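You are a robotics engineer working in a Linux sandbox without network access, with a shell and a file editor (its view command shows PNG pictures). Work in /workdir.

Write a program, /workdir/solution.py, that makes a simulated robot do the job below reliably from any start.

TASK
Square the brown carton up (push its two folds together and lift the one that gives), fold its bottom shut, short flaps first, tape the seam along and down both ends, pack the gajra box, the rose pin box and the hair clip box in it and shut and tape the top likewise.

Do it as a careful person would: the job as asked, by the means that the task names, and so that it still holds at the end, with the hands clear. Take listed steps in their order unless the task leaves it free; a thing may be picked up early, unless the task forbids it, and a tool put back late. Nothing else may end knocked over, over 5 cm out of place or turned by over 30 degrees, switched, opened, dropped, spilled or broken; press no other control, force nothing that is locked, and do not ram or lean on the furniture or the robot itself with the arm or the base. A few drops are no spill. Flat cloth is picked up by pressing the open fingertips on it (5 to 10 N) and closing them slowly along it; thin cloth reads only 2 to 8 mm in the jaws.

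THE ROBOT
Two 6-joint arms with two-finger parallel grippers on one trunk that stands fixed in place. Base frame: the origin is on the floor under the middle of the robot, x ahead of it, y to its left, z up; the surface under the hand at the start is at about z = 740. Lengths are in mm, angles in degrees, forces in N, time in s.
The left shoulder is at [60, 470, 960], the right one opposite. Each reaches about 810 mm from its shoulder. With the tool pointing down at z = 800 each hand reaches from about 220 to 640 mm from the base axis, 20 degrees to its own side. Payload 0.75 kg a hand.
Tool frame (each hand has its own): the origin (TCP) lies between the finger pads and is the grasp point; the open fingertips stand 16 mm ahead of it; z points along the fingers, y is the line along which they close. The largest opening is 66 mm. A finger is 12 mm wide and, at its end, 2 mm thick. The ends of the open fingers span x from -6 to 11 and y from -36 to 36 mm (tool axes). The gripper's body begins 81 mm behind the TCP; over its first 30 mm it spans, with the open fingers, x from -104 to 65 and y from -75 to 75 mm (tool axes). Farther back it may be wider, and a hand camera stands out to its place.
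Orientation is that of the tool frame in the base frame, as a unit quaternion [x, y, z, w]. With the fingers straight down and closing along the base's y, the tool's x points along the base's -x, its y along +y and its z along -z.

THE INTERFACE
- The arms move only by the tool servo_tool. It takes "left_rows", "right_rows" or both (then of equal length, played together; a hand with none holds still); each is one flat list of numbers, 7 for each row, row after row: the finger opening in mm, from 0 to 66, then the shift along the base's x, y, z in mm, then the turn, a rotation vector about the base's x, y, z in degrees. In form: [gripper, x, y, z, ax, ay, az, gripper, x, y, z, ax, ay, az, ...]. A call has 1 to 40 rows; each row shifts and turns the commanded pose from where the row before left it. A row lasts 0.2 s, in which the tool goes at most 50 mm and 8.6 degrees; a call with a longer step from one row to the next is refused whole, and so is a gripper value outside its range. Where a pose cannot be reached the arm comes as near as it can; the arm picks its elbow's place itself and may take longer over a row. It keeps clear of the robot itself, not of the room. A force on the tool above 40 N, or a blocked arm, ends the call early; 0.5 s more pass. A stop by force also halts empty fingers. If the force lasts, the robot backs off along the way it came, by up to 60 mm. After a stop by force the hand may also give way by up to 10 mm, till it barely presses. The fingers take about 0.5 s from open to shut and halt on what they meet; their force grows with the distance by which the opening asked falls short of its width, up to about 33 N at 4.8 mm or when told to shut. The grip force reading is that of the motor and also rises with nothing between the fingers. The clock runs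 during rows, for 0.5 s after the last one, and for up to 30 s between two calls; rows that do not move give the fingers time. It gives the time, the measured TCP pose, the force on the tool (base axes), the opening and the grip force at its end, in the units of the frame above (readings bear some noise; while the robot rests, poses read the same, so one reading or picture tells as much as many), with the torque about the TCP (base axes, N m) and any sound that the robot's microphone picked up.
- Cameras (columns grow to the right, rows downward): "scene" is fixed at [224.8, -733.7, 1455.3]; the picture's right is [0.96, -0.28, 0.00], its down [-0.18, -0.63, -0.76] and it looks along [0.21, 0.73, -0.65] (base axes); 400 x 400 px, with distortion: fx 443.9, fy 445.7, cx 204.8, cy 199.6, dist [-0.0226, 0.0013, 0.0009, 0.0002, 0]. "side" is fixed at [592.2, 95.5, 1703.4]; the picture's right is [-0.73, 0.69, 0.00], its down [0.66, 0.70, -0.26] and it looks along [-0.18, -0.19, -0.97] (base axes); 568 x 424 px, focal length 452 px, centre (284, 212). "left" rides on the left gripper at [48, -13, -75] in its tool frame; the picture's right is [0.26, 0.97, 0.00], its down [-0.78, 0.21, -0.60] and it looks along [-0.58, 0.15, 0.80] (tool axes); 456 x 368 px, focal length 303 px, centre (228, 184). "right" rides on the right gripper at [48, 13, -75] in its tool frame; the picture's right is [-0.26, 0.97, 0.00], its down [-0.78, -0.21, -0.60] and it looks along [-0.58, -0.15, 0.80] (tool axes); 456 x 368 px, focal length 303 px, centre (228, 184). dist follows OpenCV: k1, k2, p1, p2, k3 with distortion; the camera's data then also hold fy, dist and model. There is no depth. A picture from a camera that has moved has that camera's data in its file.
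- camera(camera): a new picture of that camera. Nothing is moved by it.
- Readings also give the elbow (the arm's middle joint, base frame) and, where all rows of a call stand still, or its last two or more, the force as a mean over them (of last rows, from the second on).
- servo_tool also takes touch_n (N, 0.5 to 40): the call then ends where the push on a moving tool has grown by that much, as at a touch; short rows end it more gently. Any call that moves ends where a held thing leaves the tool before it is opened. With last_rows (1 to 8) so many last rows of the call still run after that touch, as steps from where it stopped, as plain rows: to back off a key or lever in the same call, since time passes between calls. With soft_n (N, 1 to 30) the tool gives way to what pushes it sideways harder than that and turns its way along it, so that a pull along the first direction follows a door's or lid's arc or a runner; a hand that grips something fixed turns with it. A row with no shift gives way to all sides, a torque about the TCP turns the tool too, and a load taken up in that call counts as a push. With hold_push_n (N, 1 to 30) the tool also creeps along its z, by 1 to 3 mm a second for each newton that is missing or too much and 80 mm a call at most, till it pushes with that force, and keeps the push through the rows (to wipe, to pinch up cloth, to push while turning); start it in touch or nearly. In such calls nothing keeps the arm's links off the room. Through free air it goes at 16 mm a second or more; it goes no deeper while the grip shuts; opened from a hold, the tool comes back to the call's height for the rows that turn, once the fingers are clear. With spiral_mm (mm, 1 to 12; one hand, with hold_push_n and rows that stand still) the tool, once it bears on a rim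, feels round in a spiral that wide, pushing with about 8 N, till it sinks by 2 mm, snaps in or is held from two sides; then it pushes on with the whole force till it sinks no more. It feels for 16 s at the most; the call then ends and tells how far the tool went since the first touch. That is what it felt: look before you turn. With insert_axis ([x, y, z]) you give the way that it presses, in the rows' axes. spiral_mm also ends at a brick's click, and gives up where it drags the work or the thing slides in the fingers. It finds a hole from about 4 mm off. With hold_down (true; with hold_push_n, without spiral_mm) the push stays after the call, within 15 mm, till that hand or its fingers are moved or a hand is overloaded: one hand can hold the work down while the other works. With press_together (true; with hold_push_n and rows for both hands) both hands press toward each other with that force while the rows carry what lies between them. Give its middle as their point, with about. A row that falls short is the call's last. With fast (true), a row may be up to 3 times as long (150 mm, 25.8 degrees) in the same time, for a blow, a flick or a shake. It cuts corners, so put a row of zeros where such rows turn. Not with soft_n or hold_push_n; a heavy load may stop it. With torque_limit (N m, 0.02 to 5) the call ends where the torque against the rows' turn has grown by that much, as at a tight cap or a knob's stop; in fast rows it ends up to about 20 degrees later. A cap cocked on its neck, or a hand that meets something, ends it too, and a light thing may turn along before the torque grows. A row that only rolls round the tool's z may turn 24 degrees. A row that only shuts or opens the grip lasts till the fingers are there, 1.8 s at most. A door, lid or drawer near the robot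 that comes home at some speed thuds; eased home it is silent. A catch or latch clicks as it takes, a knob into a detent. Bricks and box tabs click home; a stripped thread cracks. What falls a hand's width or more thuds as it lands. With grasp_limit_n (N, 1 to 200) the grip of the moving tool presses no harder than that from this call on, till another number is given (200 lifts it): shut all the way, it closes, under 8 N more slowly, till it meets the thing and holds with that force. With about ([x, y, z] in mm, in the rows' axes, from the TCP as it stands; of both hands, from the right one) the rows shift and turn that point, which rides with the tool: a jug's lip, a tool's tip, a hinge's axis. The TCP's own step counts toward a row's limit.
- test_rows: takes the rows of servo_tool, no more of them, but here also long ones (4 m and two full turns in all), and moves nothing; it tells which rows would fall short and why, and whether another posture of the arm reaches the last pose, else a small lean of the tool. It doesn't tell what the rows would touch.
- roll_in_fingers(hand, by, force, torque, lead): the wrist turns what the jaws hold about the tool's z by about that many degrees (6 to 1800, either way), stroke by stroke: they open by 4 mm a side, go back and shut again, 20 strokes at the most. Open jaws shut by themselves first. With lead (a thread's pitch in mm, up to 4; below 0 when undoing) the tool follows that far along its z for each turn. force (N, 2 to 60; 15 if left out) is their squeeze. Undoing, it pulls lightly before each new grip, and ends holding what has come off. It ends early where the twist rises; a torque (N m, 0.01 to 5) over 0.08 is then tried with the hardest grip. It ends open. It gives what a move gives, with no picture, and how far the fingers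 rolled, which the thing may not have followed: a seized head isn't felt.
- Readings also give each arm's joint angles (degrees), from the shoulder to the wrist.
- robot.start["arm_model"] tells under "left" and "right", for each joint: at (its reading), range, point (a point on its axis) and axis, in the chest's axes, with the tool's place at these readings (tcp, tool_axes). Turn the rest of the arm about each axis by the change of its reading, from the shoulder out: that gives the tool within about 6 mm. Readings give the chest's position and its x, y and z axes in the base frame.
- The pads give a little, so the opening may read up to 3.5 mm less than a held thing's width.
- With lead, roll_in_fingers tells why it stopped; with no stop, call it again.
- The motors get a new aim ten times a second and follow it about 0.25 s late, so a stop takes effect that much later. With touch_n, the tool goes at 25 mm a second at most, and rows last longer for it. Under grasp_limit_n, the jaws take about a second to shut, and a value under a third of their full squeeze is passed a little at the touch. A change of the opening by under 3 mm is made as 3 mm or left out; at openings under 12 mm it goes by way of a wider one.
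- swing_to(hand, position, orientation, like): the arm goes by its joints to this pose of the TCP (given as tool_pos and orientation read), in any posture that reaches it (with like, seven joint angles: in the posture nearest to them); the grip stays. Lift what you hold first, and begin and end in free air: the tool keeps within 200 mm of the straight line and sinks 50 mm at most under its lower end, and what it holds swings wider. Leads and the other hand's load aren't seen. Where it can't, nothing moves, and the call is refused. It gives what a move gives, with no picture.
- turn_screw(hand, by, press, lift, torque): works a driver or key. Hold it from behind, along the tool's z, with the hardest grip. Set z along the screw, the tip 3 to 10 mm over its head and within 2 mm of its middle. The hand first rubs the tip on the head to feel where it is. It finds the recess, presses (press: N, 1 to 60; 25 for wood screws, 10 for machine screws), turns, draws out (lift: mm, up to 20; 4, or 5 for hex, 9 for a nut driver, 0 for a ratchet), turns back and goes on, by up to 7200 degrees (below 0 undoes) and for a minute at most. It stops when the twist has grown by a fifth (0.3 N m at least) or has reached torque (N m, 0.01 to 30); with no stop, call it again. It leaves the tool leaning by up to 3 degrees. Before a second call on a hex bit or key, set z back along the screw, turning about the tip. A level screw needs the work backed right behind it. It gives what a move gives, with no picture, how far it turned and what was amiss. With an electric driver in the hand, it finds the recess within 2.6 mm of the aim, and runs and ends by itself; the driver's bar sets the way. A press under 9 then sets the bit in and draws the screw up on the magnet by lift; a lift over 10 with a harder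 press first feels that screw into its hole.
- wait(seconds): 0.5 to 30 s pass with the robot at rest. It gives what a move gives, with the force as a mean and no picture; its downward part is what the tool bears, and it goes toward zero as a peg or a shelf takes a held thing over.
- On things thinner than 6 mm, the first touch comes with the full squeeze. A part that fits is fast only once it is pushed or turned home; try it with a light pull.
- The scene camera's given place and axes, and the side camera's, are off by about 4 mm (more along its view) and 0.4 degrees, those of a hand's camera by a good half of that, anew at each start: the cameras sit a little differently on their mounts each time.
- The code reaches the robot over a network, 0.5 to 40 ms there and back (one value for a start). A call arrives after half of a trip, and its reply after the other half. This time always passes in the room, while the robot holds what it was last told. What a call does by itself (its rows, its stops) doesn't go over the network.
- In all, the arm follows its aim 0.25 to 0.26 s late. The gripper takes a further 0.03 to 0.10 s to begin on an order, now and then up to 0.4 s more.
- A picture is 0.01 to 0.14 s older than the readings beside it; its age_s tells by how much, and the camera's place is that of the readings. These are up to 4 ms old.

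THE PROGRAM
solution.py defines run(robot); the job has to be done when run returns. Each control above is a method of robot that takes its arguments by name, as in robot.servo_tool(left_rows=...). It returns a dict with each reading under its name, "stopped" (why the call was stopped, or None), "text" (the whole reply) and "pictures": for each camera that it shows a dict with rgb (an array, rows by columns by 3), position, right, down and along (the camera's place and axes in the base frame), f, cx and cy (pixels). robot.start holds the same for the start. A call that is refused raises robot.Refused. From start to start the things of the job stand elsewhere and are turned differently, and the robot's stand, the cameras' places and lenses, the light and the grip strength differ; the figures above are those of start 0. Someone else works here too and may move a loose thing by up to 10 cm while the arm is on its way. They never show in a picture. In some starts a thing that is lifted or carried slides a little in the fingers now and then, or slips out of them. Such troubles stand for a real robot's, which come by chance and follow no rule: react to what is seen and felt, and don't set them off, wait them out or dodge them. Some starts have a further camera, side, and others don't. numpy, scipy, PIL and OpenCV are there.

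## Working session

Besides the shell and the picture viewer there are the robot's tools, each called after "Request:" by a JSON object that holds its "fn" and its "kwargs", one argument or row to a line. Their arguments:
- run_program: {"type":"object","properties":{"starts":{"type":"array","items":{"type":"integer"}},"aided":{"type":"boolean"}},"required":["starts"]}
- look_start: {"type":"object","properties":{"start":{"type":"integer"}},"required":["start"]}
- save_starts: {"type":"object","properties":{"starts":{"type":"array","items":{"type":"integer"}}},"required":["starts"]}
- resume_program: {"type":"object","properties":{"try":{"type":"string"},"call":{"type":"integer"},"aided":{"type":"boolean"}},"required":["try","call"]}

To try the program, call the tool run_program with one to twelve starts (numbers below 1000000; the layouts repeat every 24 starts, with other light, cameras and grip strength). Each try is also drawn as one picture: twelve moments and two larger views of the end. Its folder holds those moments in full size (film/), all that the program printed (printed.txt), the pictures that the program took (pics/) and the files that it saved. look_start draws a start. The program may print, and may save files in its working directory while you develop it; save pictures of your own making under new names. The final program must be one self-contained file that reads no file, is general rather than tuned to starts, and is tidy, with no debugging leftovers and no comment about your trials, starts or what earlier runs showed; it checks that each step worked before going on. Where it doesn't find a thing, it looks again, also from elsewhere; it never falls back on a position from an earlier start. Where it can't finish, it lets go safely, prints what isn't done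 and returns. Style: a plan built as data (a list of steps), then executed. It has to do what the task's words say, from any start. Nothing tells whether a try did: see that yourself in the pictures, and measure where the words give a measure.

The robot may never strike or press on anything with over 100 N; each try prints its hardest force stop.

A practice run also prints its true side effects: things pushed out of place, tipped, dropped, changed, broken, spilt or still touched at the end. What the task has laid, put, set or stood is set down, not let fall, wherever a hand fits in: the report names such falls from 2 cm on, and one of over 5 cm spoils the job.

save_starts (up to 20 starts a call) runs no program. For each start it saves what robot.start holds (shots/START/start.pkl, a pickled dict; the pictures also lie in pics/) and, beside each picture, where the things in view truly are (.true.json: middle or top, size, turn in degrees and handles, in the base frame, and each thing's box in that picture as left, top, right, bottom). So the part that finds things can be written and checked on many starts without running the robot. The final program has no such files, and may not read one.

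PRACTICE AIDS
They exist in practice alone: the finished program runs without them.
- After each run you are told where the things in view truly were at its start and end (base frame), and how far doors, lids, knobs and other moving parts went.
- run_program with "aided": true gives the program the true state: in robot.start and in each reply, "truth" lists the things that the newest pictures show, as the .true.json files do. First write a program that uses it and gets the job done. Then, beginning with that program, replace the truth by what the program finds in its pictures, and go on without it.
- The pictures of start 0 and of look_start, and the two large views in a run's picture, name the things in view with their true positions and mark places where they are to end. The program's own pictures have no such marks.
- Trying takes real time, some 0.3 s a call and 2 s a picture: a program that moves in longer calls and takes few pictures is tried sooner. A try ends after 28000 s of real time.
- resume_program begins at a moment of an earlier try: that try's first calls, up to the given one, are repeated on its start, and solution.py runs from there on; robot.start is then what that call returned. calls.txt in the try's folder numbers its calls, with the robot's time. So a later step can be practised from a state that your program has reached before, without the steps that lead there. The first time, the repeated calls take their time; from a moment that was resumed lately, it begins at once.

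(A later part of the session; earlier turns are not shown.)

```bash
cd /workdir; for f in e19.py e20.py e27.py e30.py e31.py res.py dry.py last.sh mk.sh lay.py vis.py; do echo "#### $f"; cat $f; done; ls runs | tail -3
```

```text
#### e19.py

def run(robot):
    b=Dev(robot); b.cam('side')
    shortfold(b,'right',*hinge(b,'right')); b.cam('side')
#### e20.py
def run(robot):
    b=Dev(robot); b.cam('side')
    carry(b,*hinge(b,'front'),vec(350,-25,902),az(-105)); b.cam('side')
    longflaps(b,*frame(b))
    straddle(b,*frame(b)[:2])
    b.cam('side','scene')
#### e27.py
def takeflip(b):
    T=b.T['red tape gun']; G=rot(Z,T['yaw']); p=vec(*T['centre'])+G@vec(-42,-18,0); p[2]=743; R=G@DOWN@HALF_TURN
    q6=joints('right',p,R)[5]; R=R@rot(Z,np.clip(q6,-168,168)-q6); print('q6',q6,joints('right',p,R)); w=Way(p,R,55)
    b.swing('right',w.shifted(Z*200,55),joints('right',p+Z*200,R)); b.show('swung',['right'])
    b.move(right=[w.shifted(Z*60,55)],free=.8,rest=1); b.move(right=w,step=10,rest=1); b.grip('right',0,5); b.cam('side'); inhand(b,'gripped')
    b.move(right=w.shifted(Z*150,push=Z*3.3),step=10,rest=3); b.cam('side'); inhand(b,'lifted')
def run(robot):
    b=Dev(robot)
    if robot.start['stopped']: return
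    b.cam('side'); heldupdate(b)
    off,rel=b.memo['held']; c=vec(490,-437,0); G=rot(Z,2); r=c+G@vec(141.5,-50.5,0); r[2]=769+230; w=Way(r+G@off,G@rel,0,Z*3.3)
    print(joints('right',w.tip,w.R),b.q['right'])
    b.swing('right',w,joints('right',w.tip,w.R)); b.show('swung',['right']); b.cam('side'); heldupdate(b)
    putgun(b,c,G); b.shift('right',Z*120)
    takeflip(b)
    m,t,o=frame(b); top=m+Z*3.5
    w=gw(b,top-t*160+Z*60,t,0); q=joints('right',w.tip,w.R); q2=wrap(q*vec(1,1,1,1,-1,1)+vec(0,0,0,180,0,180)); print(q,q2)
    g=b.goal['right']; b.move(right=Way(g.tip+Z*100,DOWN@rot(Z,60*np.sign(b.q['right'][5])),0,Z*3.3),turn=8,rest=1)
    b.swing('right',w,min((q,q2),key=lambda q:abs(q[5]))); b.show('swung',['right']); b.cam('side'); inhand(b,'hanging')
    R=leaning(-o,55); p=top+o*55
    b.move(left=[Way(p+Z*50+o*30,R,50),Way(p+Z*25+o*10,R,50)],step=20,rest=1,free=.7)
    b.move(left=Way(p,R,50,-Z*12),step=6,rest=2); b.cam('side','left'); gshow(b,'side hold'); b.show('',['left'])
#### e30.py
def run(robot):
    b=Dev(robot)
    if robot.start['stopped']: return
    b.cam('side'); inhand(b,'now'); m,t,o=frame(b); top=m+Z*3.5
    def W(s,z,phi,F=(0,0,0)): return gw(b,top+t*s+Z*z,t,phi,F)
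    def go(tag,*ws,cams=('side',),**k):
        ok=b.move(right=list(ws),rest=2,**{'step':4,'turn':3,**k}); b.cam(*cams); gshow(b,tag)
        if not ok: raise Trouble
    g=b.goal['right']; b.swing('right',g.shifted(Z*30+t*40,0,Z*3.3),wrap(b.q['right']*vec(1,1,1,1,-1,1)+vec(0,0,0,180,0,180))); b.cam('side'); inhand(b,'now')
    go('ready',W(-132,20,-10),W(-132,-45,-10),step=10,free=1,cams=['side']); inhand(b,'now')
    for s in(-112,-104,-96,-88):
        go('wall',W(s,-48,-10))
    go('up',W(-88,-25,-10))
    go('up',W(-90,-5,-10))
    go('edge',W(-96,12,-8),W(-102,22,-5))
    go('over',W(-90,20,5),W(-75,6,15))
    go('top',W(-10,5,25)); go('top',W(80,5,40),cams=['side'])
    go('edge',W(97,6,50),W(101,0,55),W(100,-10,55))
    go('down',W(95,-25,55)); go('down',W(92,-45,55)); go('down',W(92,-60,55))
    go('cut',W(92,-60,35),cams=['side'])
    go('away',W(150,-40,40),W(160,60,40),step=8,cams=['side','scene'])
    b.shift('right',vec(60,-200,40),step=15)
    g=b.goal['left']; b.move(left=[g.shifted(Z*50+o*30),g.shifted(Z*110+o*60)],step=15,rest=1); b.cam('side')
    w=lookat(b,'left',top+t*100-Z*20,top+t*210+o*110+Z*120); b.swing('left',w,joints('left',w.tip,w.R)); b.cam('left')
    w=g.shifted(Z*140+o*90); b.swing('left',w,joints('left',w.tip,w.R))
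    w=lookat(b,'left',top-t*100-Z*20,top-t*200+o*130+Z*110); b.swing('left',w,joints('left',w.tip,w.R)); b.cam('left')
#### e31.py
def run(robot):
    b=Dev(robot)
    if robot.start['stopped']: return
    b.cam('side'); inhand(b,'now'); m,t,o=frame(b); top=m+Z*3.5
    def W(s,z,phi,y=0): return gw(b,top+t*s+Z*z+o*y,t,phi)
    def go(tag,*ws,cams=('side',),**k):
        ok=b.move(right=list(ws),rest=2,**{'step':5,'turn':3,**k}); b.cam(*cams); gshow(b,tag)
        if not ok: raise Trouble
    g=b.goal['right']; b.swing('right',g.shifted(Z*30+t*40,0,Z*3.3),wrap(b.q['right']*vec(1,1,1,1,-1,1)+vec(0,0,0,180,0,180))); b.cam('side'); inhand(b,'now')
    go('ready',W(-90,40,10,-35),step=10,free=1); inhand(b,'now')
    for y in(-35,-27,-20,-13):
        go('down',W(-90,35,10,y),W(-90,5,10,y)); go(f'roll {y}',W(-50,5,10,y)); b.move(right=W(-50,35,10,y),step=10)
    go('top',W(30,35,25),W(30,5,25)); go('top',W(80,5,45)); inhand(b,'now')
    go('edge',W(97,6,55),W(103,0,62),W(100,-10,65))
    go('down',W(90,-15,65)); go('down',W(85,-35,65)); go('down',W(85,-52,65))
    go('cut',W(90,-52,45)); go('cut',W(90,-52,35))
    go('away',W(150,-40,45),W(160,60,45),step=8)
    g=b.goal['left']; b.move(left=[g.shifted(Z*50+o*30),g.shifted(Z*110+o*60)],step=15,rest=1); b.cam('side')
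    b.move(right=W(60,110,30,-100),step=10)
    w=lookat(b,'left',top+t*100-Z*20,top+t*210+o*130+Z*120); b.swing('left',w,joints('left',w.tip,w.R)); b.cam('left')
#### res.py
#!/usr/bin/env python3
"""res.py RUN[_startN] TIME|-1 files... : solution.py resuming from that moment; prints the call number"""
import sys,pickle,glob
r=sys.argv[1]; d=glob.glob(f'runs/{int(r.split("_")[0]):03d}_'+(r.split('_')[1] if '_' in r else '*'))[0]; L=pickle.load(open(d+'/data.pkl','rb')); t=float(sys.argv[2])
e=L[-1] if t<0 else min(L,key=lambda e:abs(e[1]['time_s']-t)); t=e[1]['time_s']
calls=[l.split() for l in open(d+'/calls.txt') if l[0].isdigit()]; c=[int(l[0]) for l in calls if abs(float(l[1])-t)<.06 and l[3] in('servo_tool','swing_to')][-1]
src=(f'STATE={e[0]!r}\nT0={e[2]!r}\n' if isinstance(e[0],bytes) else '')+''.join(open(f).read() for f in sys.argv[3:]); open('solution.py','w').write(src)
print('try',d[5:],'call',c,'time',t)
#### dry.py
#!/usr/bin/env python3
"""dry.py RUN TIME: run solution.py on an ideal arm with frozen truth; report poses out of reach"""
import sys,pickle,glob,os,builtins,numpy as np
r=sys.argv[1]; d=glob.glob(f'runs/{int(r.split("_")[0]):03d}_'+(r.split('_')[1] if '_' in r else '*'))[0]; L=pickle.load(open(d+'/data.pkl','rb')); t=float(sys.argv[2]) if len(sys.argv)>2 else -1
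k=len(L)-1 if t<0 else min(range(len(L)),key=lambda i:abs(L[i][1]['time_s']-t)); T={}
for e in L[:k+1]:
    for t in e[1].get('truth',[]): T[t['name']]=t
src=open('solution.py').read(); os.chdir('/tmp'); G={}; exec(src,G); G['print']=lambda *a,**k:builtins.print(*a) if 'margin' in str(a[0]) else None
Rot,rmat=G['Rotation'],G['rmat']
class Fake:
    def __init__(s): s.start=dict(L[k][1],truth=list(T.values()),pictures={},text=''); s.st=dict(s.start); s.n=0
    def camera(s,camera): s.n+=1; return dict(truth=list(T.values()),pictures={camera:None})
    def wait(s,seconds): s.n+=1; return s.st
    def swing_to(s,hand,position,orientation,like): s.n+=1; s.st=dict(s.st); s.st[hand+'_tool_pos']=position; s.st[hand+'_orientation']=orientation; return s.st
    def servo_tool(s,**kw):
        s.n+=1; st=dict(s.st)
        for h in('left','right'):
            p=np.array(st[h+'_tool_pos']); R=Rot.from_quat(st[h+'_orientation']).as_matrix()
            for row in np.reshape(kw.get(h+'_rows',[]),(-1,7)):
                assert np.linalg.norm(row[1:4])<=50 and np.linalg.norm(row[4:])<=8.6 and 0<=row[0]<=66,row
                p=p+row[1:4]; R=rmat(row[4:])@R
            st[h+'_tool_pos']=list(p); st[h+'_orientation']=list(Rot.from_matrix(R).as_quat())
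        st['stopped']=None; s.st=st; return st
f=Fake(); G['run'](f); builtins.print('dry ok',f.n,'calls')
#### last.sh
#!/bin/bash
# last.sh [cols scale]: print log of newest run and montage its pictures
d=$(ls -d runs/* | tail -1); echo $d; cat $d/log.txt | sed -E "s/ L \[[^]]*\] e\[[^]]*\] F\[[^]]*\] g[0-9]+/${L:-&}/" | cut -c1-${W:-200} | tail -${N:-80}
./mont.py v/a.png ${1:-3} ${2:-1.0} $(ls $d/pics/*.png | grep -v /000_ | tail -${3:-12}) 2>/dev/null
#### mk.sh
#!/bin/bash
cat "$@" > /workdir/solution.py
#### lay.py
import json,glob,numpy as np,cv2
def truth(s):
    T={}
    for f in glob.glob(f'shots/{s}/pics/*.true.json'):
        d=json.load(open(f)); d=d if isinstance(d,list) else d['things']
        for t in d: T[t['name']]=t
    return T
def layout(s):
    T={}
    for d in glob.glob('shots/*'):
        if int(d[6:])%24==s%24: T.update(truth(d[6:]))
    return T
if __name__=='__main__':
  S=.4; ims=[]
  for s in range(24):
    T=layout(s); im=np.full((int(640*S),int(960*S),3),255,np.uint8)
    def px(p): return (int((300-p[1])*S),int((860-p[0])*S))
    def box(c,sz,yaw,col,th=1):
        a=np.radians(yaw); e=np.array([np.cos(a),np.sin(a)]); f=np.array([-e[1],e[0]]); c=np.array(c[:2])
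        cv2.polylines(im,[np.array([px(c+e*sz[0]/2*i+f*sz[1]/2*j) for i,j in((1,1),(1,-1),(-1,-1),(-1,1))])],True,col,th)
    box([548,-132],[604,808],0,(150,150,150))
    for n,col in (('gajra box',(200,0,255)),('rose pin box',(0,150,0)),('hair clip box',(0,200,255)),('red tape gun',(0,0,255)),('carton leaflet',(0,0,0))):
        if n in T: box(T[n]['centre'],T[n]['size'],T[n]['yaw'],col,2)
    t=T['brown carton left wall']; v=-np.array(t['axis']); u=np.cross([0,0,1],v); c=np.array(t['pivot'])-u*30
    box(c,[340,231],np.degrees(np.arctan2(u[1],u[0])),(30,80,140),2); cv2.circle(im,px(c+u*170),4,(255,0,0),-1)
    cv2.putText(im,str(s),(5,18),0,.6,(0,0,0),2); ims.append(im)
  cv2.imwrite('v/lay.png',np.vstack([np.hstack(ims[i*6:i*6+6]) for i in range(4)]))
#### vis.py
import json,cv2,numpy as np
def load(f):
    P=json.load(open(f[:-4]+'.json')); P={k:(np.array(v) if isinstance(v,list) else v) for k,v in P.items()}; P['rgb']=cv2.imread(f)[...,::-1].copy(); return P
def proj(P,X):
    d=X-P['position']; z=d@P['along']; x=(d@P['right'])/z; y=(d@P['down'])/z
    if 'dist' in P:
        k1,k2,p1,p2,k3=P['dist']; r=x*x+y*y; k=1+k1*r+k2*r*r+k3*r**3
        x,y=x*k+2*p1*x*y+p2*(r+2*x*x),y*k+p1*(r+2*y*y)+2*p2*x*y
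    return P['cx']+P['f']*x,P['cy']+P.get('fy',P['f'])*y
def rect(P,o,a,b,ra,rb,S=2,grid=20,gamma=.8):
    A,B=np.meshgrid(np.arange(*ra,1/S),np.arange(*rb,1/S))
    u,v=proj(P,o+A[...,None]*a+B[...,None]*b)
    im=cv2.remap(P['rgb'],u.astype('f')-.5,v.astype('f')-.5,cv2.INTER_CUBIC); im=(255*(im/255.)**gamma).astype('uint8')
    if grid:
        ov=im.copy()
        for t in range(-600,600,grid):
            x=int((t-ra[0])*S); y=int((t-rb[0])*S)
            cv2.line(ov,(x,0),(x,9999),(0,255,255),1); cv2.line(ov,(0,y),(9999,y),(0,255,255),1)
        im=cv2.addWeighted(im,.75,ov,.25,0)
        for t in range(-600,600,grid):
            x=int((t-ra[0])*S); y=int((t-rb[0])*S)
            cv2.putText(im,str(t),(x+1,im.shape[0]-4),0,.35,(0,0,255),1); cv2.putText(im,str(t),(1,y-2),0,.35,(0,0,255),1)
    return im
058_start12
059_start12
060_start12
```

```bash
cd /workdir; cat lib0.py | sed -n 1,200p | cut -c1-260; echo ----; tail -42 runs/017_start12/solution.py | cut -c1-260; echo; cat runs/017_start12/log.txt | tail -40 | cut -c1-220
```

```text
import numpy as np, json, pickle, time, builtins
_LOG=open('log.txt','a')
def print(*a,**k): builtins.print(*a,file=_LOG,flush=True,**k)
from scipy.spatial.transform import Rotation as Rot
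np.set_printoptions(precision=1,suppress=True,linewidth=200)
HANDS=('left','right')
X,Y,Z=np.eye(3)
DOWN=np.array([[-1,0,0],[0,1,0],[0,0,-1.]])
def V(*a): return np.array(a,float)
def unit(v): v=np.asarray(v,float); return v/np.linalg.norm(v)
def rot(axis,deg): return Rot.from_rotvec(unit(axis)*np.radians(deg)).as_matrix()
def rvec(R): return Rot.from_matrix(R).as_rotvec(degrees=True)
def rmat(v): return Rot.from_rotvec(v,degrees=True).as_matrix()
def tool(z,y):
    z=unit(z); y=unit(np.asarray(y,float)-z*np.dot(y,z)); return np.column_stack([np.cross(y,z),y,z])
SH={'left':V(60,470,960),'right':V(60,-470,960)}
def fk(h,q):
    """q: 6 angles (waist, shoulder, elbow, roll, pitch, rotate) as read"""
    s=-1 if h=='left' else 1
    R=rot(Z,s*q[0])@rot(Y,q[1]); e=SH[h]+R@V(60,0,300)
    R=R@rot(Y,q[2]-90); w=e+R@V(300,0,0)
    R=R@rot(X,s*q[3])@rot(Y,q[4])@rot(X,s*q[5])
    return w+R@V(199.7,0,0),R@np.array([[0,0,1],[0,1,0],[-1,0,0.]]),e,w
LIM=np.array([[-175,175],[-104,70],[2,178],[-175,175],[-105,126],[-175,175.]])
def ik(h,p,R,flip=False):
    s=-1 if h=='left' else 1
    w=p-R[:,2]*199.7-SH[h]; a=np.degrees(np.arctan2(w[1],w[0])); r=np.hypot(w[0],w[1]); D=np.hypot(r,w[2])
    L1=np.hypot(60,300); L2=300
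    if D>L1+L2-1: return None
    A=np.degrees(np.arccos((L1*L1+D*D-L2*L2)/(2*L1*D))); B=np.degrees(np.arccos((L1*L1+L2*L2-D*D)/(2*L1*L2)))
    off=np.degrees(np.arctan2(60,300))
    q2=90-np.degrees(np.arctan2(w[2],r))-A-off; q3=180-B+off
    M=(rot(Z,a)@rot(Y,q2+q3-90)).T@R@np.array([[0,0,1],[0,1,0],[-1,0,0.]]).T
    q5=np.degrees(np.arccos(np.clip(M[0,0],-1,1))); q4=np.degrees(np.arctan2(M[1,0],-M[2,0])); q6=np.degrees(np.arctan2(M[0,1],M[0,2]))
    if flip: q5=-q5; q4=(q4+360)%360-180; q6=(q6+360)%360-180
    return V(s*a,q2,q3,s*q4,q5,s*q6)
class Bot:
    def __init__(s,robot):
        s.r=robot; s.last=robot.start; s.T={}
        s.take(robot.start)
        s.cmd={h:s.pose(h) for h in HANDS}
        s.g={h:(66. if s.last[h+'_grip_width']>64 else s.last[h+'_grip_width'] if s.last[h+'_finger_force']<3 else 0.) for h in HANDS}
        s.log=[]
    def take(s,r):
        if 'left_tool_pos' in r: s.last=r
        for t in r.get('truth',[]): s.T[t['name']]=t
        return r
    def pose(s,h): return V(*s.last[h+'_tool_pos']),Rot.from_quat(s.last[h+'_orientation']).as_matrix()
    def force(s,h): return V(*s.last.get(h+'_mean force',s.last[h+'_ft_force']))
    def q(s,h): return np.delete(V(*s.last[h+'_joint angles']),2)
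    def play(s,paths,step=25,turn=7,still=0,**kw):
        """paths: {hand:[(p,R,g),...]} equal length"""
        n=len(next(iter(paths.values()))); rows={h:[] for h in paths}; cur={h:s.cmd[h] for h in paths}; ends=[]
        for i in range(n):
            d={h:(np.asarray(paths[h][i][0],float)-cur[h][0],rvec(paths[h][i][1]@cur[h][1].T)) for h in paths}
            k=int(max(max(np.linalg.norm(a)/step,np.linalg.norm(b)/turn) for a,b in d.values())-1e-6)+1
            for h in paths:
                g=paths[h][i][2] if len(paths[h][i])>2 and paths[h][i][2] is not None else s.g[h]
                s.g[h]=g
                rows[h]+=[[g,*(d[h][0]/k),*(d[h][1]/k)]]*k; cur[h]=(np.asarray(paths[h][i][0],float),paths[h][i][1])
        for h in paths: rows[h]+=[[s.g[h],0,0,0,0,0,0]]*still
        N=len(rows[h])
        for a in range(0,N,40):
            r=s.take(s.r.servo_tool(**{h+'_rows':[float(x) for row in rows[h][a:a+40] for x in row] for h in paths},**kw))
            extra={k:v for k,v in r.items() if k not in('text','truth','pictures','stopped','time_s') and not k.startswith(('left_','right_','chest','left joints','right joints'))}
            extra.pop('stops so far',0)
            if extra and not r['stopped']: print('   extra',extra)
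            if r['stopped'] or any('out of reach' in k for k in r):
                msg=str(r['stopped']); print('   STOPPED',msg[:60] if "row's line" in msg else msg)
                if "row's line" in msg:
                    k=int(msg.split('row ')[1].split()[0])+a
                    for h in paths:
                        p,R=s.cmd[h]; pts=[(p,R)]
                        for row in rows[h][:k]: p=p+row[1:4]; R=rmat(row[4:])@R; pts.append((p,R))
                        d=V(*rows[h][k-1][1:4]); m=s.pose(h)[0]
                        if np.linalg.norm(d)>1e-6: d=unit(d); p=p+d*np.dot(m-p,d)
                        s.cmd[h]=(p,R)
                else:
                    for h in paths: s.cmd[h]=s.pose(h)
                return r
        for h in paths: s.cmd[h]=cur[h]
        s.log.append(({h:s.cmd[h] for h in HANDS},{k:v for k,v in r.items() if k not in('text','pictures')})); pickle.dump(s.log,open('data.pkl','wb'))
        return r
    def go(s,h,p=None,R=None,g=None,**kw):
        return s.play({h:[(s.cmd[h][0] if p is None else p,s.cmd[h][1] if R is None else R,g)]},**kw)
    def by(s,h,d,**kw): return s.go(h,s.cmd[h][0]+np.asarray(d,float),**kw)
    def grip(s,h,g,n=4,**kw): return s.go(h,g=g,still=n,**kw)
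    def cam(s,*cs):
        out=[s.take(s.r.camera(camera=c))['pictures'][c] for c in cs]
        return out
    def show(s,tag=''):
        o=f"[{s.last['time_s']:.1f}] {tag}:"
        for h in HANDS:
            p,R=s.pose(h); o+=f" {h[0].upper()} {p.round().astype(int)} e{(p-s.cmd[h][0]).round().astype(int)} F{s.force(h).round().astype(int)} g{s.last[h+'_grip_width']:.0f}"
        print(o)
    def carton(s):
        o='    '
        for n,t in sorted(s.T.items()):
            if 'now' in t and abs(t['now'])>=1.5 and 'back wall' not in n: o+=''.join(w[0] for w in n.split()[2:]).upper()+f"={t['now']:.0f} "
        t=s.T.get('brown carton')
        if t: o+=f" root {t['centre']} yaw {t['yaw']} tilt {t['tilt']}"
        print(o)

def flatframe(b):
    t=b.T['brown carton left wall']; v=-V(*t['axis']); v[2]=0; v=unit(v); u=np.cross(Z,v)
    piv=V(*t['pivot']); c=piv+u*(-30); c[2]=740
    return c,u,v
def tipgo(b,h,tip,R,g=None,**kw): return b.go(h,np.asarray(tip,float)-R[:,2]*16,R,g,**kw)
def tip(b,h): p,R=b.pose(h); return p+R[:,2]*16
def jac(h,q):
    p,R,_,_=fk(h,q); J=np.zeros((6,6))
    for i in range(6):
        d=np.zeros(6); d[i]=1e-3; p2,R2,_,_=fk(h,q+d)
        J[:3,i]=(p2-p)/1000/np.radians(1e-3); J[3:,i]=rvec(R2@R.T)/1e-3
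    return J
KQ=V(60,250,220,30,100,30)
def lean(h,p,R,F):
    q=ik(h,p,R)
    if q is None: print('   NO IK',h,p); return p,R
    dq=np.degrees(jac(h,q)[:3].T@np.asarray(F,float)/KQ)
    return fk(h,q+dq)[:2]
def PT(h,t,R,g=None,F=(0,0,0)):
    return (*lean(h,np.asarray(t,float)-R[:,2]*16,R,F),g)
def camat(h,target,along,dist,down):
    """tool pose so that the hand camera looks at target"""
    s=-1 if h=='left' else 1
    cp=V(48,13*s,-75); al=unit(V(-.58,-.15*s,.80)); dn=V(-.78,-.21*s,-.60); dn=unit(dn-al*np.dot(al,dn))
    C=np.column_stack([np.cross(dn,al),dn,al]); a=unit(along); d=unit(np.asarray(down,float)-a*np.dot(a,down))
    R=np.column_stack([np.cross(d,a),d,a])@C.T
    return target-a*dist-R@cp,R
def frontframe(b):
    t=b.T['brown carton front bottom flap']; u=V(*t['axis']); u=u*np.sign(u[1]); u[2]=0; u=unit(u); v=np.cross(u,Z)
    c=V(*t['pivot'])+v*45.5; c[2]=740
    return c,u,v
def az(a): return V(np.cos(np.radians(a)),np.sin(np.radians(a)),0)
def slerp(A,B,t): return rmat(rvec(B@A.T)*t)@A
def wall(b):
    for n in ('left','right'):
        t=b.T.get(f'brown carton {n} wall')
        if t: return t['now']
def stand(b):
    """middle, long axis (toward left wall), short axis (front->back, along left wall), angle"""
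    t=b.T['brown carton']; e=az(t['yaw']+180); w=b.T['brown carton left wall']; a=w['now']; f=V(*t['centre']); f[2]=740
    n=np.cross(e,Z); n*=np.sign(np.dot(V(*w['centre'])-f,n)); s=-e*np.cos(np.radians(a))+n*np.sin(np.radians(a))
    return f+n*1.75+s*70,e,s,a
def inward(d,tilt):
    """tool pointing along horizontal d, tilted from the vertical, D405 up"""
    z=unit(d)*np.sin(np.radians(tilt))-Z*np.cos(np.radians(tilt)); return tool(z,np.cross(Z,d))
def okq(h,p,R):
    q=ik(h,p,R); return q is not None and np.all(q>LIM[:,0]) and np.all(q<LIM[:,1])
def pick(h,t,Rs):
    """the variant (rolled by 180) with the smaller wrist roll"""
    c=[R@K for R in Rs for K in (np.eye(3),rot(Z,180))]
    return min(c,key=lambda R:abs(ik(h,SH[h]+(t-SH[h])*.85,R)[5]))
----
def flatframe(b):
    t=b.T['brown carton left wall']; v=-V(*t['axis']); v[2]=0; v=unit(v); u=np.cross(Z,v)
    piv=V(*t['pivot']); c=piv+u*(-30); c[2]=740
    return c,u,v
def tipgo(b,h,tip,R,g=None,**kw): return b.go(h,np.asarray(tip,float)-R[:,2]*16,R,g,**kw)
def tip(b,h): p,R=b.pose(h); return p+R[:,2]*16
def jac(h,q):
    p,R,_,_=fk(h,q); J=np.zeros((6,6))
    for i in range(6):
        d=np.zeros(6); d[i]=1e-3; p2,R2,_,_=fk(h,q+d)
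        J[:3,i]=(p2-p)/1000/np.radians(1e-3); J[3:,i]=rvec(R2@R.T)/1e-3
    return J
KQ=V(60,250,220,30,100,30)
def lean(h,p,R,F):
    q=ik(h,p,R); dq=np.degrees(jac(h,q)[:3].T@np.asarray(F,float)/KQ)
    return fk(h,q+dq)[:2]
def PT(h,t,R,g=None,F=(0,0,0)):
    return (*lean(h,np.asarray(t,float)-R[:,2]*16,R,F),g)
def camat(h,target,along,dist,down):
    """tool pose so that the hand camera looks at target"""
    s=-1 if h=='left' else 1
    cp=V(48,13*s,-75); al=unit(V(-.58,-.15*s,.80)); dn=V(-.78,-.21*s,-.60); dn=unit(dn-al*np.dot(al,dn))
    C=np.column_stack([np.cross(dn,al),dn,al]); a=unit(along); d=unit(np.asarray(down,float)-a*np.dot(a,down))
    R=np.column_stack([np.cross(d,a),d,a])@C.T
    return target-a*dist-R@cp,R
def wall(b):
    for n,k in (('left',0),('right',0)):
        t=b.T.get(f'brown carton {n} wall')
        if t: return t['now']
def run(robot):
    b=Bot(robot); c,u,v=V(443,-136,740),Y,X
    def RLf(t): return rot(v,-t)@tool(-Z,u)
    RL=RLf(28); RR=rot(v,5)@tool(-Z,-v)
    b.cmd['left']=PT('left',c+u*173+Z*1,RL,0,-u*18)[:2]; b.cmd['right']=PT('right',c-u*177+Z*(8+18*.7),RR,40,u*18)[:2]; b.g={'left':0,'right':40}
    def corner(a,sh=0): return c+u*(-34-sh-140*np.cos(np.radians(a)))+Z*(3+140*np.sin(np.radians(a)))
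    def arc(a,sh,tl,F,n=3):
        b.play({'left':[PT('left',c+u*(173-sh)+Z*0,RLf(tl),0,-u*F)],'right':[PT('right',corner(a,sh)-u*12-Z*20,RR,40,u*F)]},step=5,still=n); b.show(f'arc {a}'); b.carton()
    for a in [(20,0,28,14),(30,15,28,7),(45,40,30,4),(60,70,35,4),(75,85,42,4),(85,85,45,4),(95,85,47,4),(105,85,47,4)]: arc(*a)
    b.cam('side')
    for a in [(85,85,45,2),(75,85,45,1),(65,85,45,0),(50,85,45,0),(40,85,45,0)]: arc(*a)
    b.take(robot.wait(seconds=5)); b.carton()
    b.cam('scene','side')

[21.4] arc 20: L [432  41 760] e[25 40 -7] F[-2 19  3] g0 R [ 438 -312  779] e[  7 -41 -12] F[  2 -18   0] g40
    LW=10  root [442.0, -68.0, 742.0] yaw -89.0 tilt 0
[23.9] arc 30: L [438  33 759] e[13 25 -1] F[-4 13  4] g0 R [ 436 -316  801] e[ -1 -19 -10] F[ 0 -9 -1] g40
    LW=19  root [446.0, -77.0, 742.0] yaw -91.0 tilt 0
[26.5] arc 45: L [444  14 757] e[12 22 -1] F[-4 13  5] g0 R [ 438 -321  831] e[ -2 -12  -8] F[ 0 -6  0] g40
    LW=33  root [450.0, -97.0, 742.0] yaw -91.0 tilt 0
[28.8] arc 60: L [453  -7 756] e[21 29  0] F[-5 17  7] g0 R [ 440 -324  855] e[  1 -14  -6] F[ 0 -7  3] g40
    LW=46  root [457.0, -120.0, 742.0] yaw -92.0 tilt 0
[30.9] arc 75: L [454 -24 756] e[23 25  1] F[-2 16  6] g0 R [ 449 -312  876] e[ 10 -21   0] F[-1 -9  8] g40
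    LW=60  root [460.0, -137.0, 742.0] yaw -91.0 tilt 0
[33.0] arc 85: L [438 -39 756] e[7 9 1] F[1 4 1] g0 R [ 442 -272  882] e[ 4 -5  3] F[-1 -3  4] g40
    LW=87  root [450.0, -152.0, 743.0] yaw -88.0 tilt 1
[35.1] arc 95: L [434 -44 758] e[3 4 3] F[ 1  3 -1] g0 R [ 440 -253  880] e[  3 -10   0] F[-4 -6  2] g40
    LW=97  root [448.0, -156.0, 744.0] yaw -87.0 tilt 1
[37.2] arc 105: L [446 -34 756] e[15 14  2] F[1 9 0] g0 R [ 446 -240  878] e[  9 -21   2] F[ -4 -10   6] g40
    LW=103  root [457.0, -157.0, 744.0] yaw -88.0 tilt 2
[40.8] arc 85: L [445 -34 756] e[8 9 3] F[0 3 5] g0 R [ 442 -272  872] e[ 1  2 -7] F[ 3  1 -1] g40
    LW=86  root [455.0, -147.0, 742.0] yaw -88.0 tilt 0
[43.1] arc 75: L [445 -34 756] e[5 6 4] F[0 2 2] g0 R [ 442 -298  869] e[ 0  3 -6] F[3 1 0] g40
    LW=75  root [455.0, -147.0, 742.0] yaw -88.0 tilt 0
[45.4] arc 65: L [442 -36 756] e[0 0 5] F[1 0 1] g0 R [ 443 -325  861] e[ 0  2 -5] F[ 3  1 -1] g40
    LW=63  root [454.0, -148.0, 742.0] yaw -87.0 tilt 0
[48.1] arc 50: L [442 -36 756] e[0 0 5] F[0 0 1] g0 R [ 443 -355  846] e[0 3 0] F[2 1 0] g40
    LW=50  root [454.0, -148.0, 742.0] yaw -87.0 tilt 0
[50.2] arc 40: L [442 -36 756] e[0 0 5] F[0 1 2] g0 R [ 444 -372  832] e[1 3 3] F[0 0 1] g40
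    LW=50  root [454.0, -148.0, 742.0] yaw -87.0 tilt 0
    LW=50  root [454.0, -148.0, 742.0] yaw -87.0 tilt 0
```

View /workdir/v/lay.png

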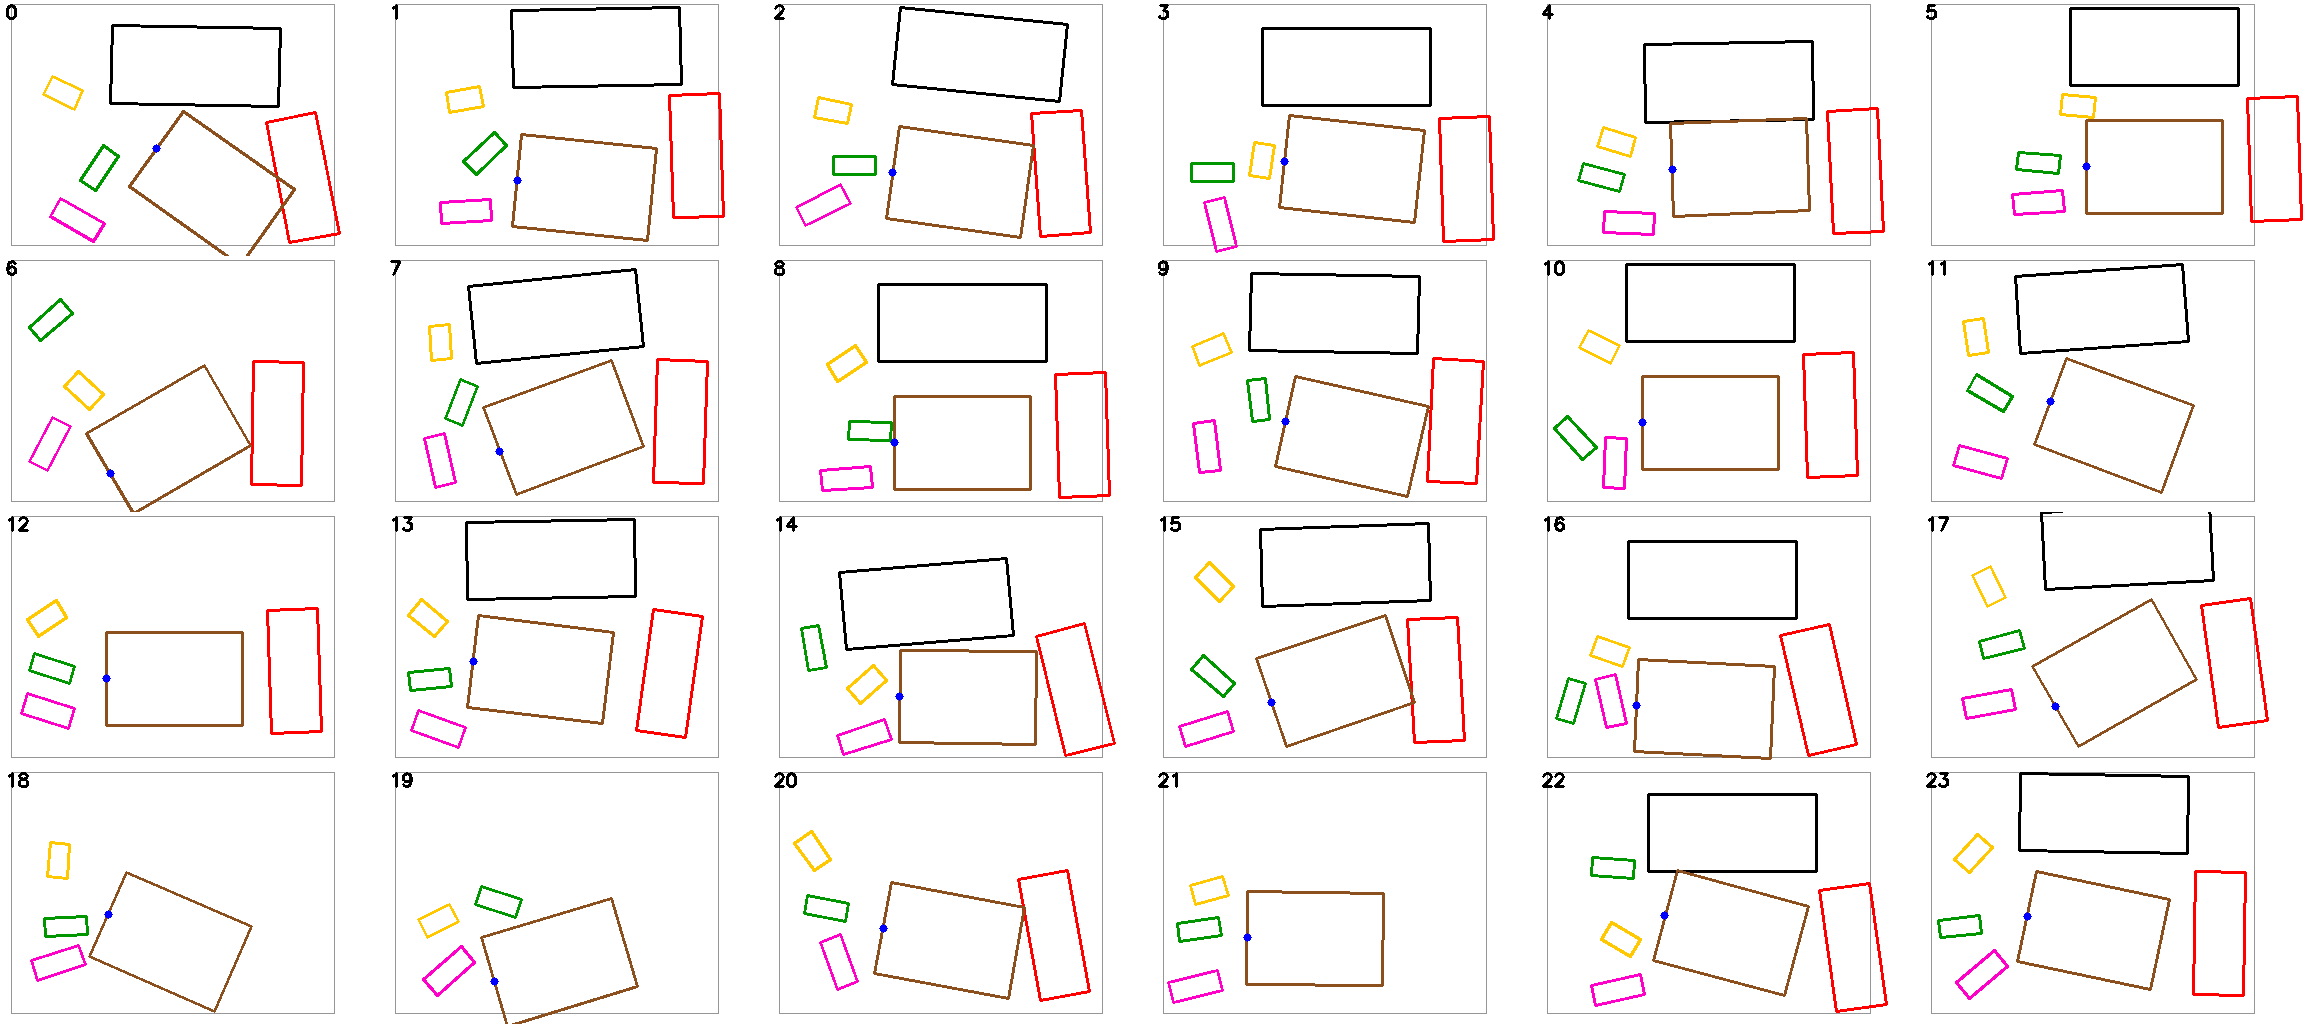

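View /workdir/start0/pics/000_side.png

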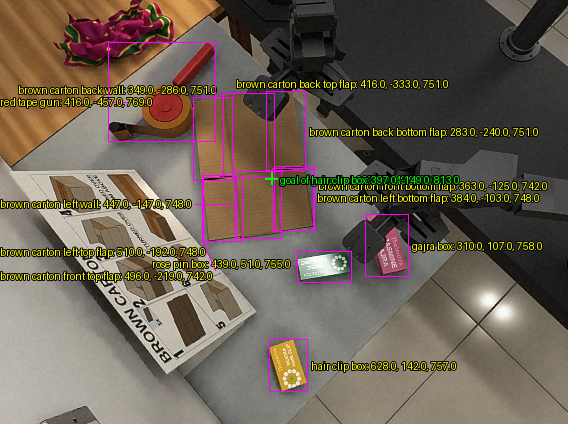

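View /workdir/start0/pics/000_scene.png

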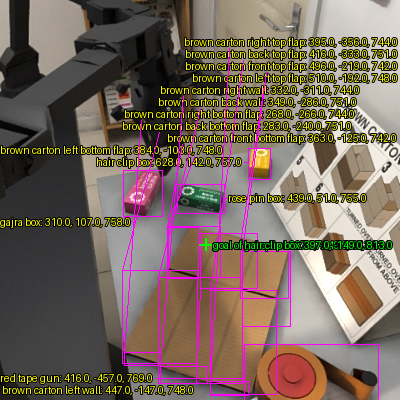

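```bash
cd /workdir; cat e21.py; echo; cat runs/044_start12/log.txt | cut -c1-190; cat runs/045_start12/log.txt | cut -c1-190 | head -30; cat sc5.py | head -50
```

```text
def run(robot):
    b=Dev(robot); b.cam('side'); h='right'; depth=30
    for T in (0,1,2,4):
        H,o=hinge(b,'right'); R=best_roll(h,lambda R:[Way(H,R)],tool(-Z,o)); H=H-R[:,0]*15
        b.move(**{h:[Way(H-o*11+Z*55,R,52)]},free=.7,rest=1)
        b.move(**{h:Way(H-o*11-Z*depth,R,52)},step=8,rest=1)
        b.move(**{h:Way(H-o*13-Z*depth,R,30)},rest=4); b.show(f'squeezed',[h])
        for i in range(T): b.note(robot.wait(seconds=30))
        b.move(**{h:Way(H-o*11-Z*depth,R,52)},rest=2); b.move(**{h:Way(H-o*11+Z*55,R,52)},step=12,rest=1); b.show(f'out {T}',[h]); print(b.T['brown carton right bottom flap']['now'])
    b.note(robot.wait(seconds=30)); b.cam('side'); print(b.T['brown carton right bottom flap']['now'])

[313] carried: R[330 -94 1004] e[-2 0 -1] F[1 1 -2] g45 LB=78 LW=88 RB=68 root[331, -98, 856] -14/90
[322] pinched: L[311 59 935] e[2 4 1] F[-2 6 1] g2 R[355 -44 885] e[6 -5 3] F[2 -2 4] g66 FB=6 FT=3 LB=99 LW=87 RB=107 root[332, -102, 856] -13/90
[324] turn 20: L[308 51 934] e[2 6 3] F[-3 8 6] g2 R[355 -44 885] e[6 -5 3] F[2 -4 5] g66 BB=16 FB=6 FT=3 LB=99 LW=87 RB=107 root[332, -102, 856] -13/90
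[326] turn 40: L[305 40 929] e[1 5 4] F[-2 10 9] g2 R[355 -44 885] e[6 -5 3] F[1 -3 5] g66 BB=37 FB=6 FT=3 LB=99 LW=87 RB=107 root[332, -102, 856] -13/90
[327] turn 50: L[303 37 926] e[1 6 5] F[-1 8 6] g2 R[355 -44 885] e[6 -5 3] F[0 -3 5] g66 BB=46 FB=6 FT=3 LB=99 LW=87 RB=107 root[332, -102, 856] -13/90
[330] presser out: L[302 34 926] e[0 3 5] F[-1 4 6] g2 R[341 -72 1004] e[0 0 -3] F[0 0 -2] g66 BB=46 FT=3 LB=87 LW=87 RB=88 root[330, -106, 856] -13/90
[332] turn 78: L[294 19 921] e[-7 -5 13] F[-3 4 11] g3 R[341 -72 1005] e[1 -1 -3] F[1 0 -2] g66 BB=66 FT=3 LB=87 LW=87 RB=89 root[321, -115, 860] -16/88
[344] push 30: L[293 24 918] e[-7 0 11] F[-5 8 15] g4 R[330 -77 948] e[1 -1 -1] F[-3 -9 2] g30 BB=66 FB=49 FT=6 LB=89 LW=87 RB=89 root[323, -111, 861] -15/90
[346] push 75: L[298 28 918] e[-2 5 11] F[-4 13 18] g4 R[344 -53 931] e[8 -3 9] F[-5 -14 15] g30 BB=66 BT=3 FB=75 LB=98 LW=87 RB=89 root[328, -106, 858] -14/90
[348] push 93: L[301 32 918] e[0 8 11] F[-4 17 19] g4 R[348 -49 929] e[11 -3 23] F[-6 -18 25] g30 BB=65 BT=5 FB=75 LB=101 LW=88 RB=89 root[332, -102, 857] -13/90
[352] left out: L[238 24 939] e[0 3 -7] F[0 0 -2] g23 R[347 -46 916] e[10 0 9] F[2 0 12] g30 BB=38 FB=90 LB=90 LW=87 RB=90 root[332, -101, 856] -10/90
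[355] both off: L[237 24 939] e[0 3 -7] F[1 0 -1] g23 R[303 -179 999] e[0 2 3] F[2 2 0] g30 BB=38 FB=50 LB=89 LW=87 RB=88 root[322, -113, 856] -9/90
[362] straddle 30: L[315 -38 931] e[-2 1 -5] F[0 -1 1] g66 BB=38 FB=50 LB=89 LW=87 RB=88 root[320, -97, 856] -12/90
[363] straddle 12: L[313 -39 914] e[-4 0 -4] F[-1 1 6] g66 BB=38 FB=55 LB=89 LW=87 RB=88 root[318, -91, 856] -14/90
[364] straddle 0: L[314 -41 910] e[-3 -2 4] F[-1 0 15] g66 BB=37 FB=66 LB=89 LW=87 RB=88 root[318, -92, 856] -14/90
[366] straddle 0: L[313 -41 909] e[-4 -1 3] F[0 0 19] g66 BB=36 FB=72 LB=89 LW=87 RB=88 root[317, -92, 856] -14/90
[357] straddle 35: L[273 1 936] e[-1 2 -5] F[0 2 3] g66 R[347 -46 915] e[10 0 9] F[2 -2 12] g30 BB=48 FB=90 LB=90 LW=87 RB=90 root[332, -101, 856] -10/90
[359] straddle 15: L[272 -6 916] e[0 5 -5] F[0 3 7] g66 R[347 -46 915] e[10 0 9] F[2 -2 12] g30 BB=79 FB=90 LB=90 LW=87 RB=90 root[332, -101, 856] -10/90
[361] straddle 0: L[272 -9 909] e[1 8 3] F[-4 11 21] g66 R[347 -47 915] e[10 -2 9] F[0 -7 15] g30 BB=90 FB=90 LB=90 LW=87 RB=90 root[332, -102, 856] -10/90
[362] straddle 0: L[272 -9 909] e[1 8 3] F[-2 10 27] g66 R[347 -47 915] e[10 -2 9] F[0 -7 15] g30 BB=90 FB=90 LB=90 LW=87 RB=90 root[332, -102, 856] -10/90
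[365] right off: L[271 -13 910] e[0 4 4] F[-1 5 24] g66 R[314 -183 998] e[2 0 2] F[1 2 0] g30 BB=90 BT=-3 FB=88 LB=90 LW=87 RB=90 root[331, -106, 856] -10/90
[373] gripped: R[400 -459 750] e[-1 -2 3] F[1 1 4] g22 BB=90 BT=-3 FB=88 LB=90 LW=87 RB=90 root[331, -106, 856] -10/90
[377] lifted: R[402 -460 858] e[2 -3 1] F[0 0 -5] g22 BB=90 BT=-3 FB=88 LB=90 LW=87 RB=90 root[331, -106, 856] -10/90
   held [-201.5   33.7  -16.1] [  0.7 -32.   -0.5]
   held [-213.7   37.8  -12.1] [ -0.3 -42.7   0. ]
[383] ready s,y,z [-141.   49.  -12.] phi -0 gz [  1. -11.] slip [0. 0. 0.] F [-5. -3. -6.] FL [ 0.  4. 25.] flaps 90 87 m [347. -36.] 170 
time_s: 382.7
left_tool_pos: [263.5, -12.0, 923.9]
left_orientation: [0.084, 0.968, -0.02, 0.235]
left_ft_force: [0.0, 3.4, 24.7]
left_mean force: [0.22, 3.97, 24.97]
left_moment: [0.65, -0.04, -0.07]
left_grip_width: 66.1
left_finger_force: 0.1
left_joint angles: [76.3, 28.3, 0.0, 80.0, -28.0, 63.0, 77.4]
left_elbow: [106.1, 280.8, 1196.2]
right_tool_pos: [525.4, -62.8, 1113.7]
right_orientation: [0.675, 0.554, 0.372, -0.313]
right_ft_force: [-4.3, -2.0, -6.4]
right_mean force: [-4.67, -2.73, -5.52]
right_moment: [-0.03, 0.12, 0.05]
right_grip_width: 21.8
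right_finger_force: 32.6
right_joint angles: [28.9, 29.1, 0.0, 56.0, 49.1, 60.5, 118.5]
right_elbow: [233.2, -374.1, 1193.0]
right joints allow a turn about the tool's z of: [50.0, -290.0]
exec(open('core.py').read()); exec(open('g2.py').read())
full=[(-140,-45,-30),(-116,5,-10),(-80,12,15),(-30,12,25),(20,12,30),(80,12,35),(110,8,55),(116,-50,75),(116,-50,40)]
fin=[(-95,40,25),(-80,12,25),(-30,12,25),(20,12,30),(80,12,35),(110,8,55),(116,-50,75),(116,-50,40)]
top=[(-95,40,25),(-80,12,25),(-30,12,25),(20,12,25),(80,12,25),(150,12,25),(150,20,-20)]
def sc(path,t,c,off,rel):
    out=99
    for zt in(905,841):
        q0=None
        for s,z,phi in path:
            G=gunG(t,phi); p=c+t*s+Z*(z+zt)+G@off; q=joints('right',p,G@rel); out=min(out,margin('right',p,G@rel))
            if q0 is not None and abs(q-q0).max()>120: return -99
            q0=q
    return out
for name,path in(('full',full),('fin',fin),('top',top)):
 for pitch,off in((43,vec(-195,34,-24)),(30,vec(-193,33,-24)),(6,vec(-183,33,-27))):
  for flip in(0,1):
    rel=rmat([0,-pitch,0])@DOWN@(HALF_TURN if flip else np.eye(3)); res=[]
    for a in range(70,240,10):
        res.append(max((sc(path,az(a),vec(x,y,0),off,rel),a,x,y) for x in(340,380,420) for y in(-120,-80,-40,0,40)))
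    print(name,pitch,flip,' '.join(f"{a}:{m:.0f}({x},{y})" for m,a,x,y in res if m>3))
```

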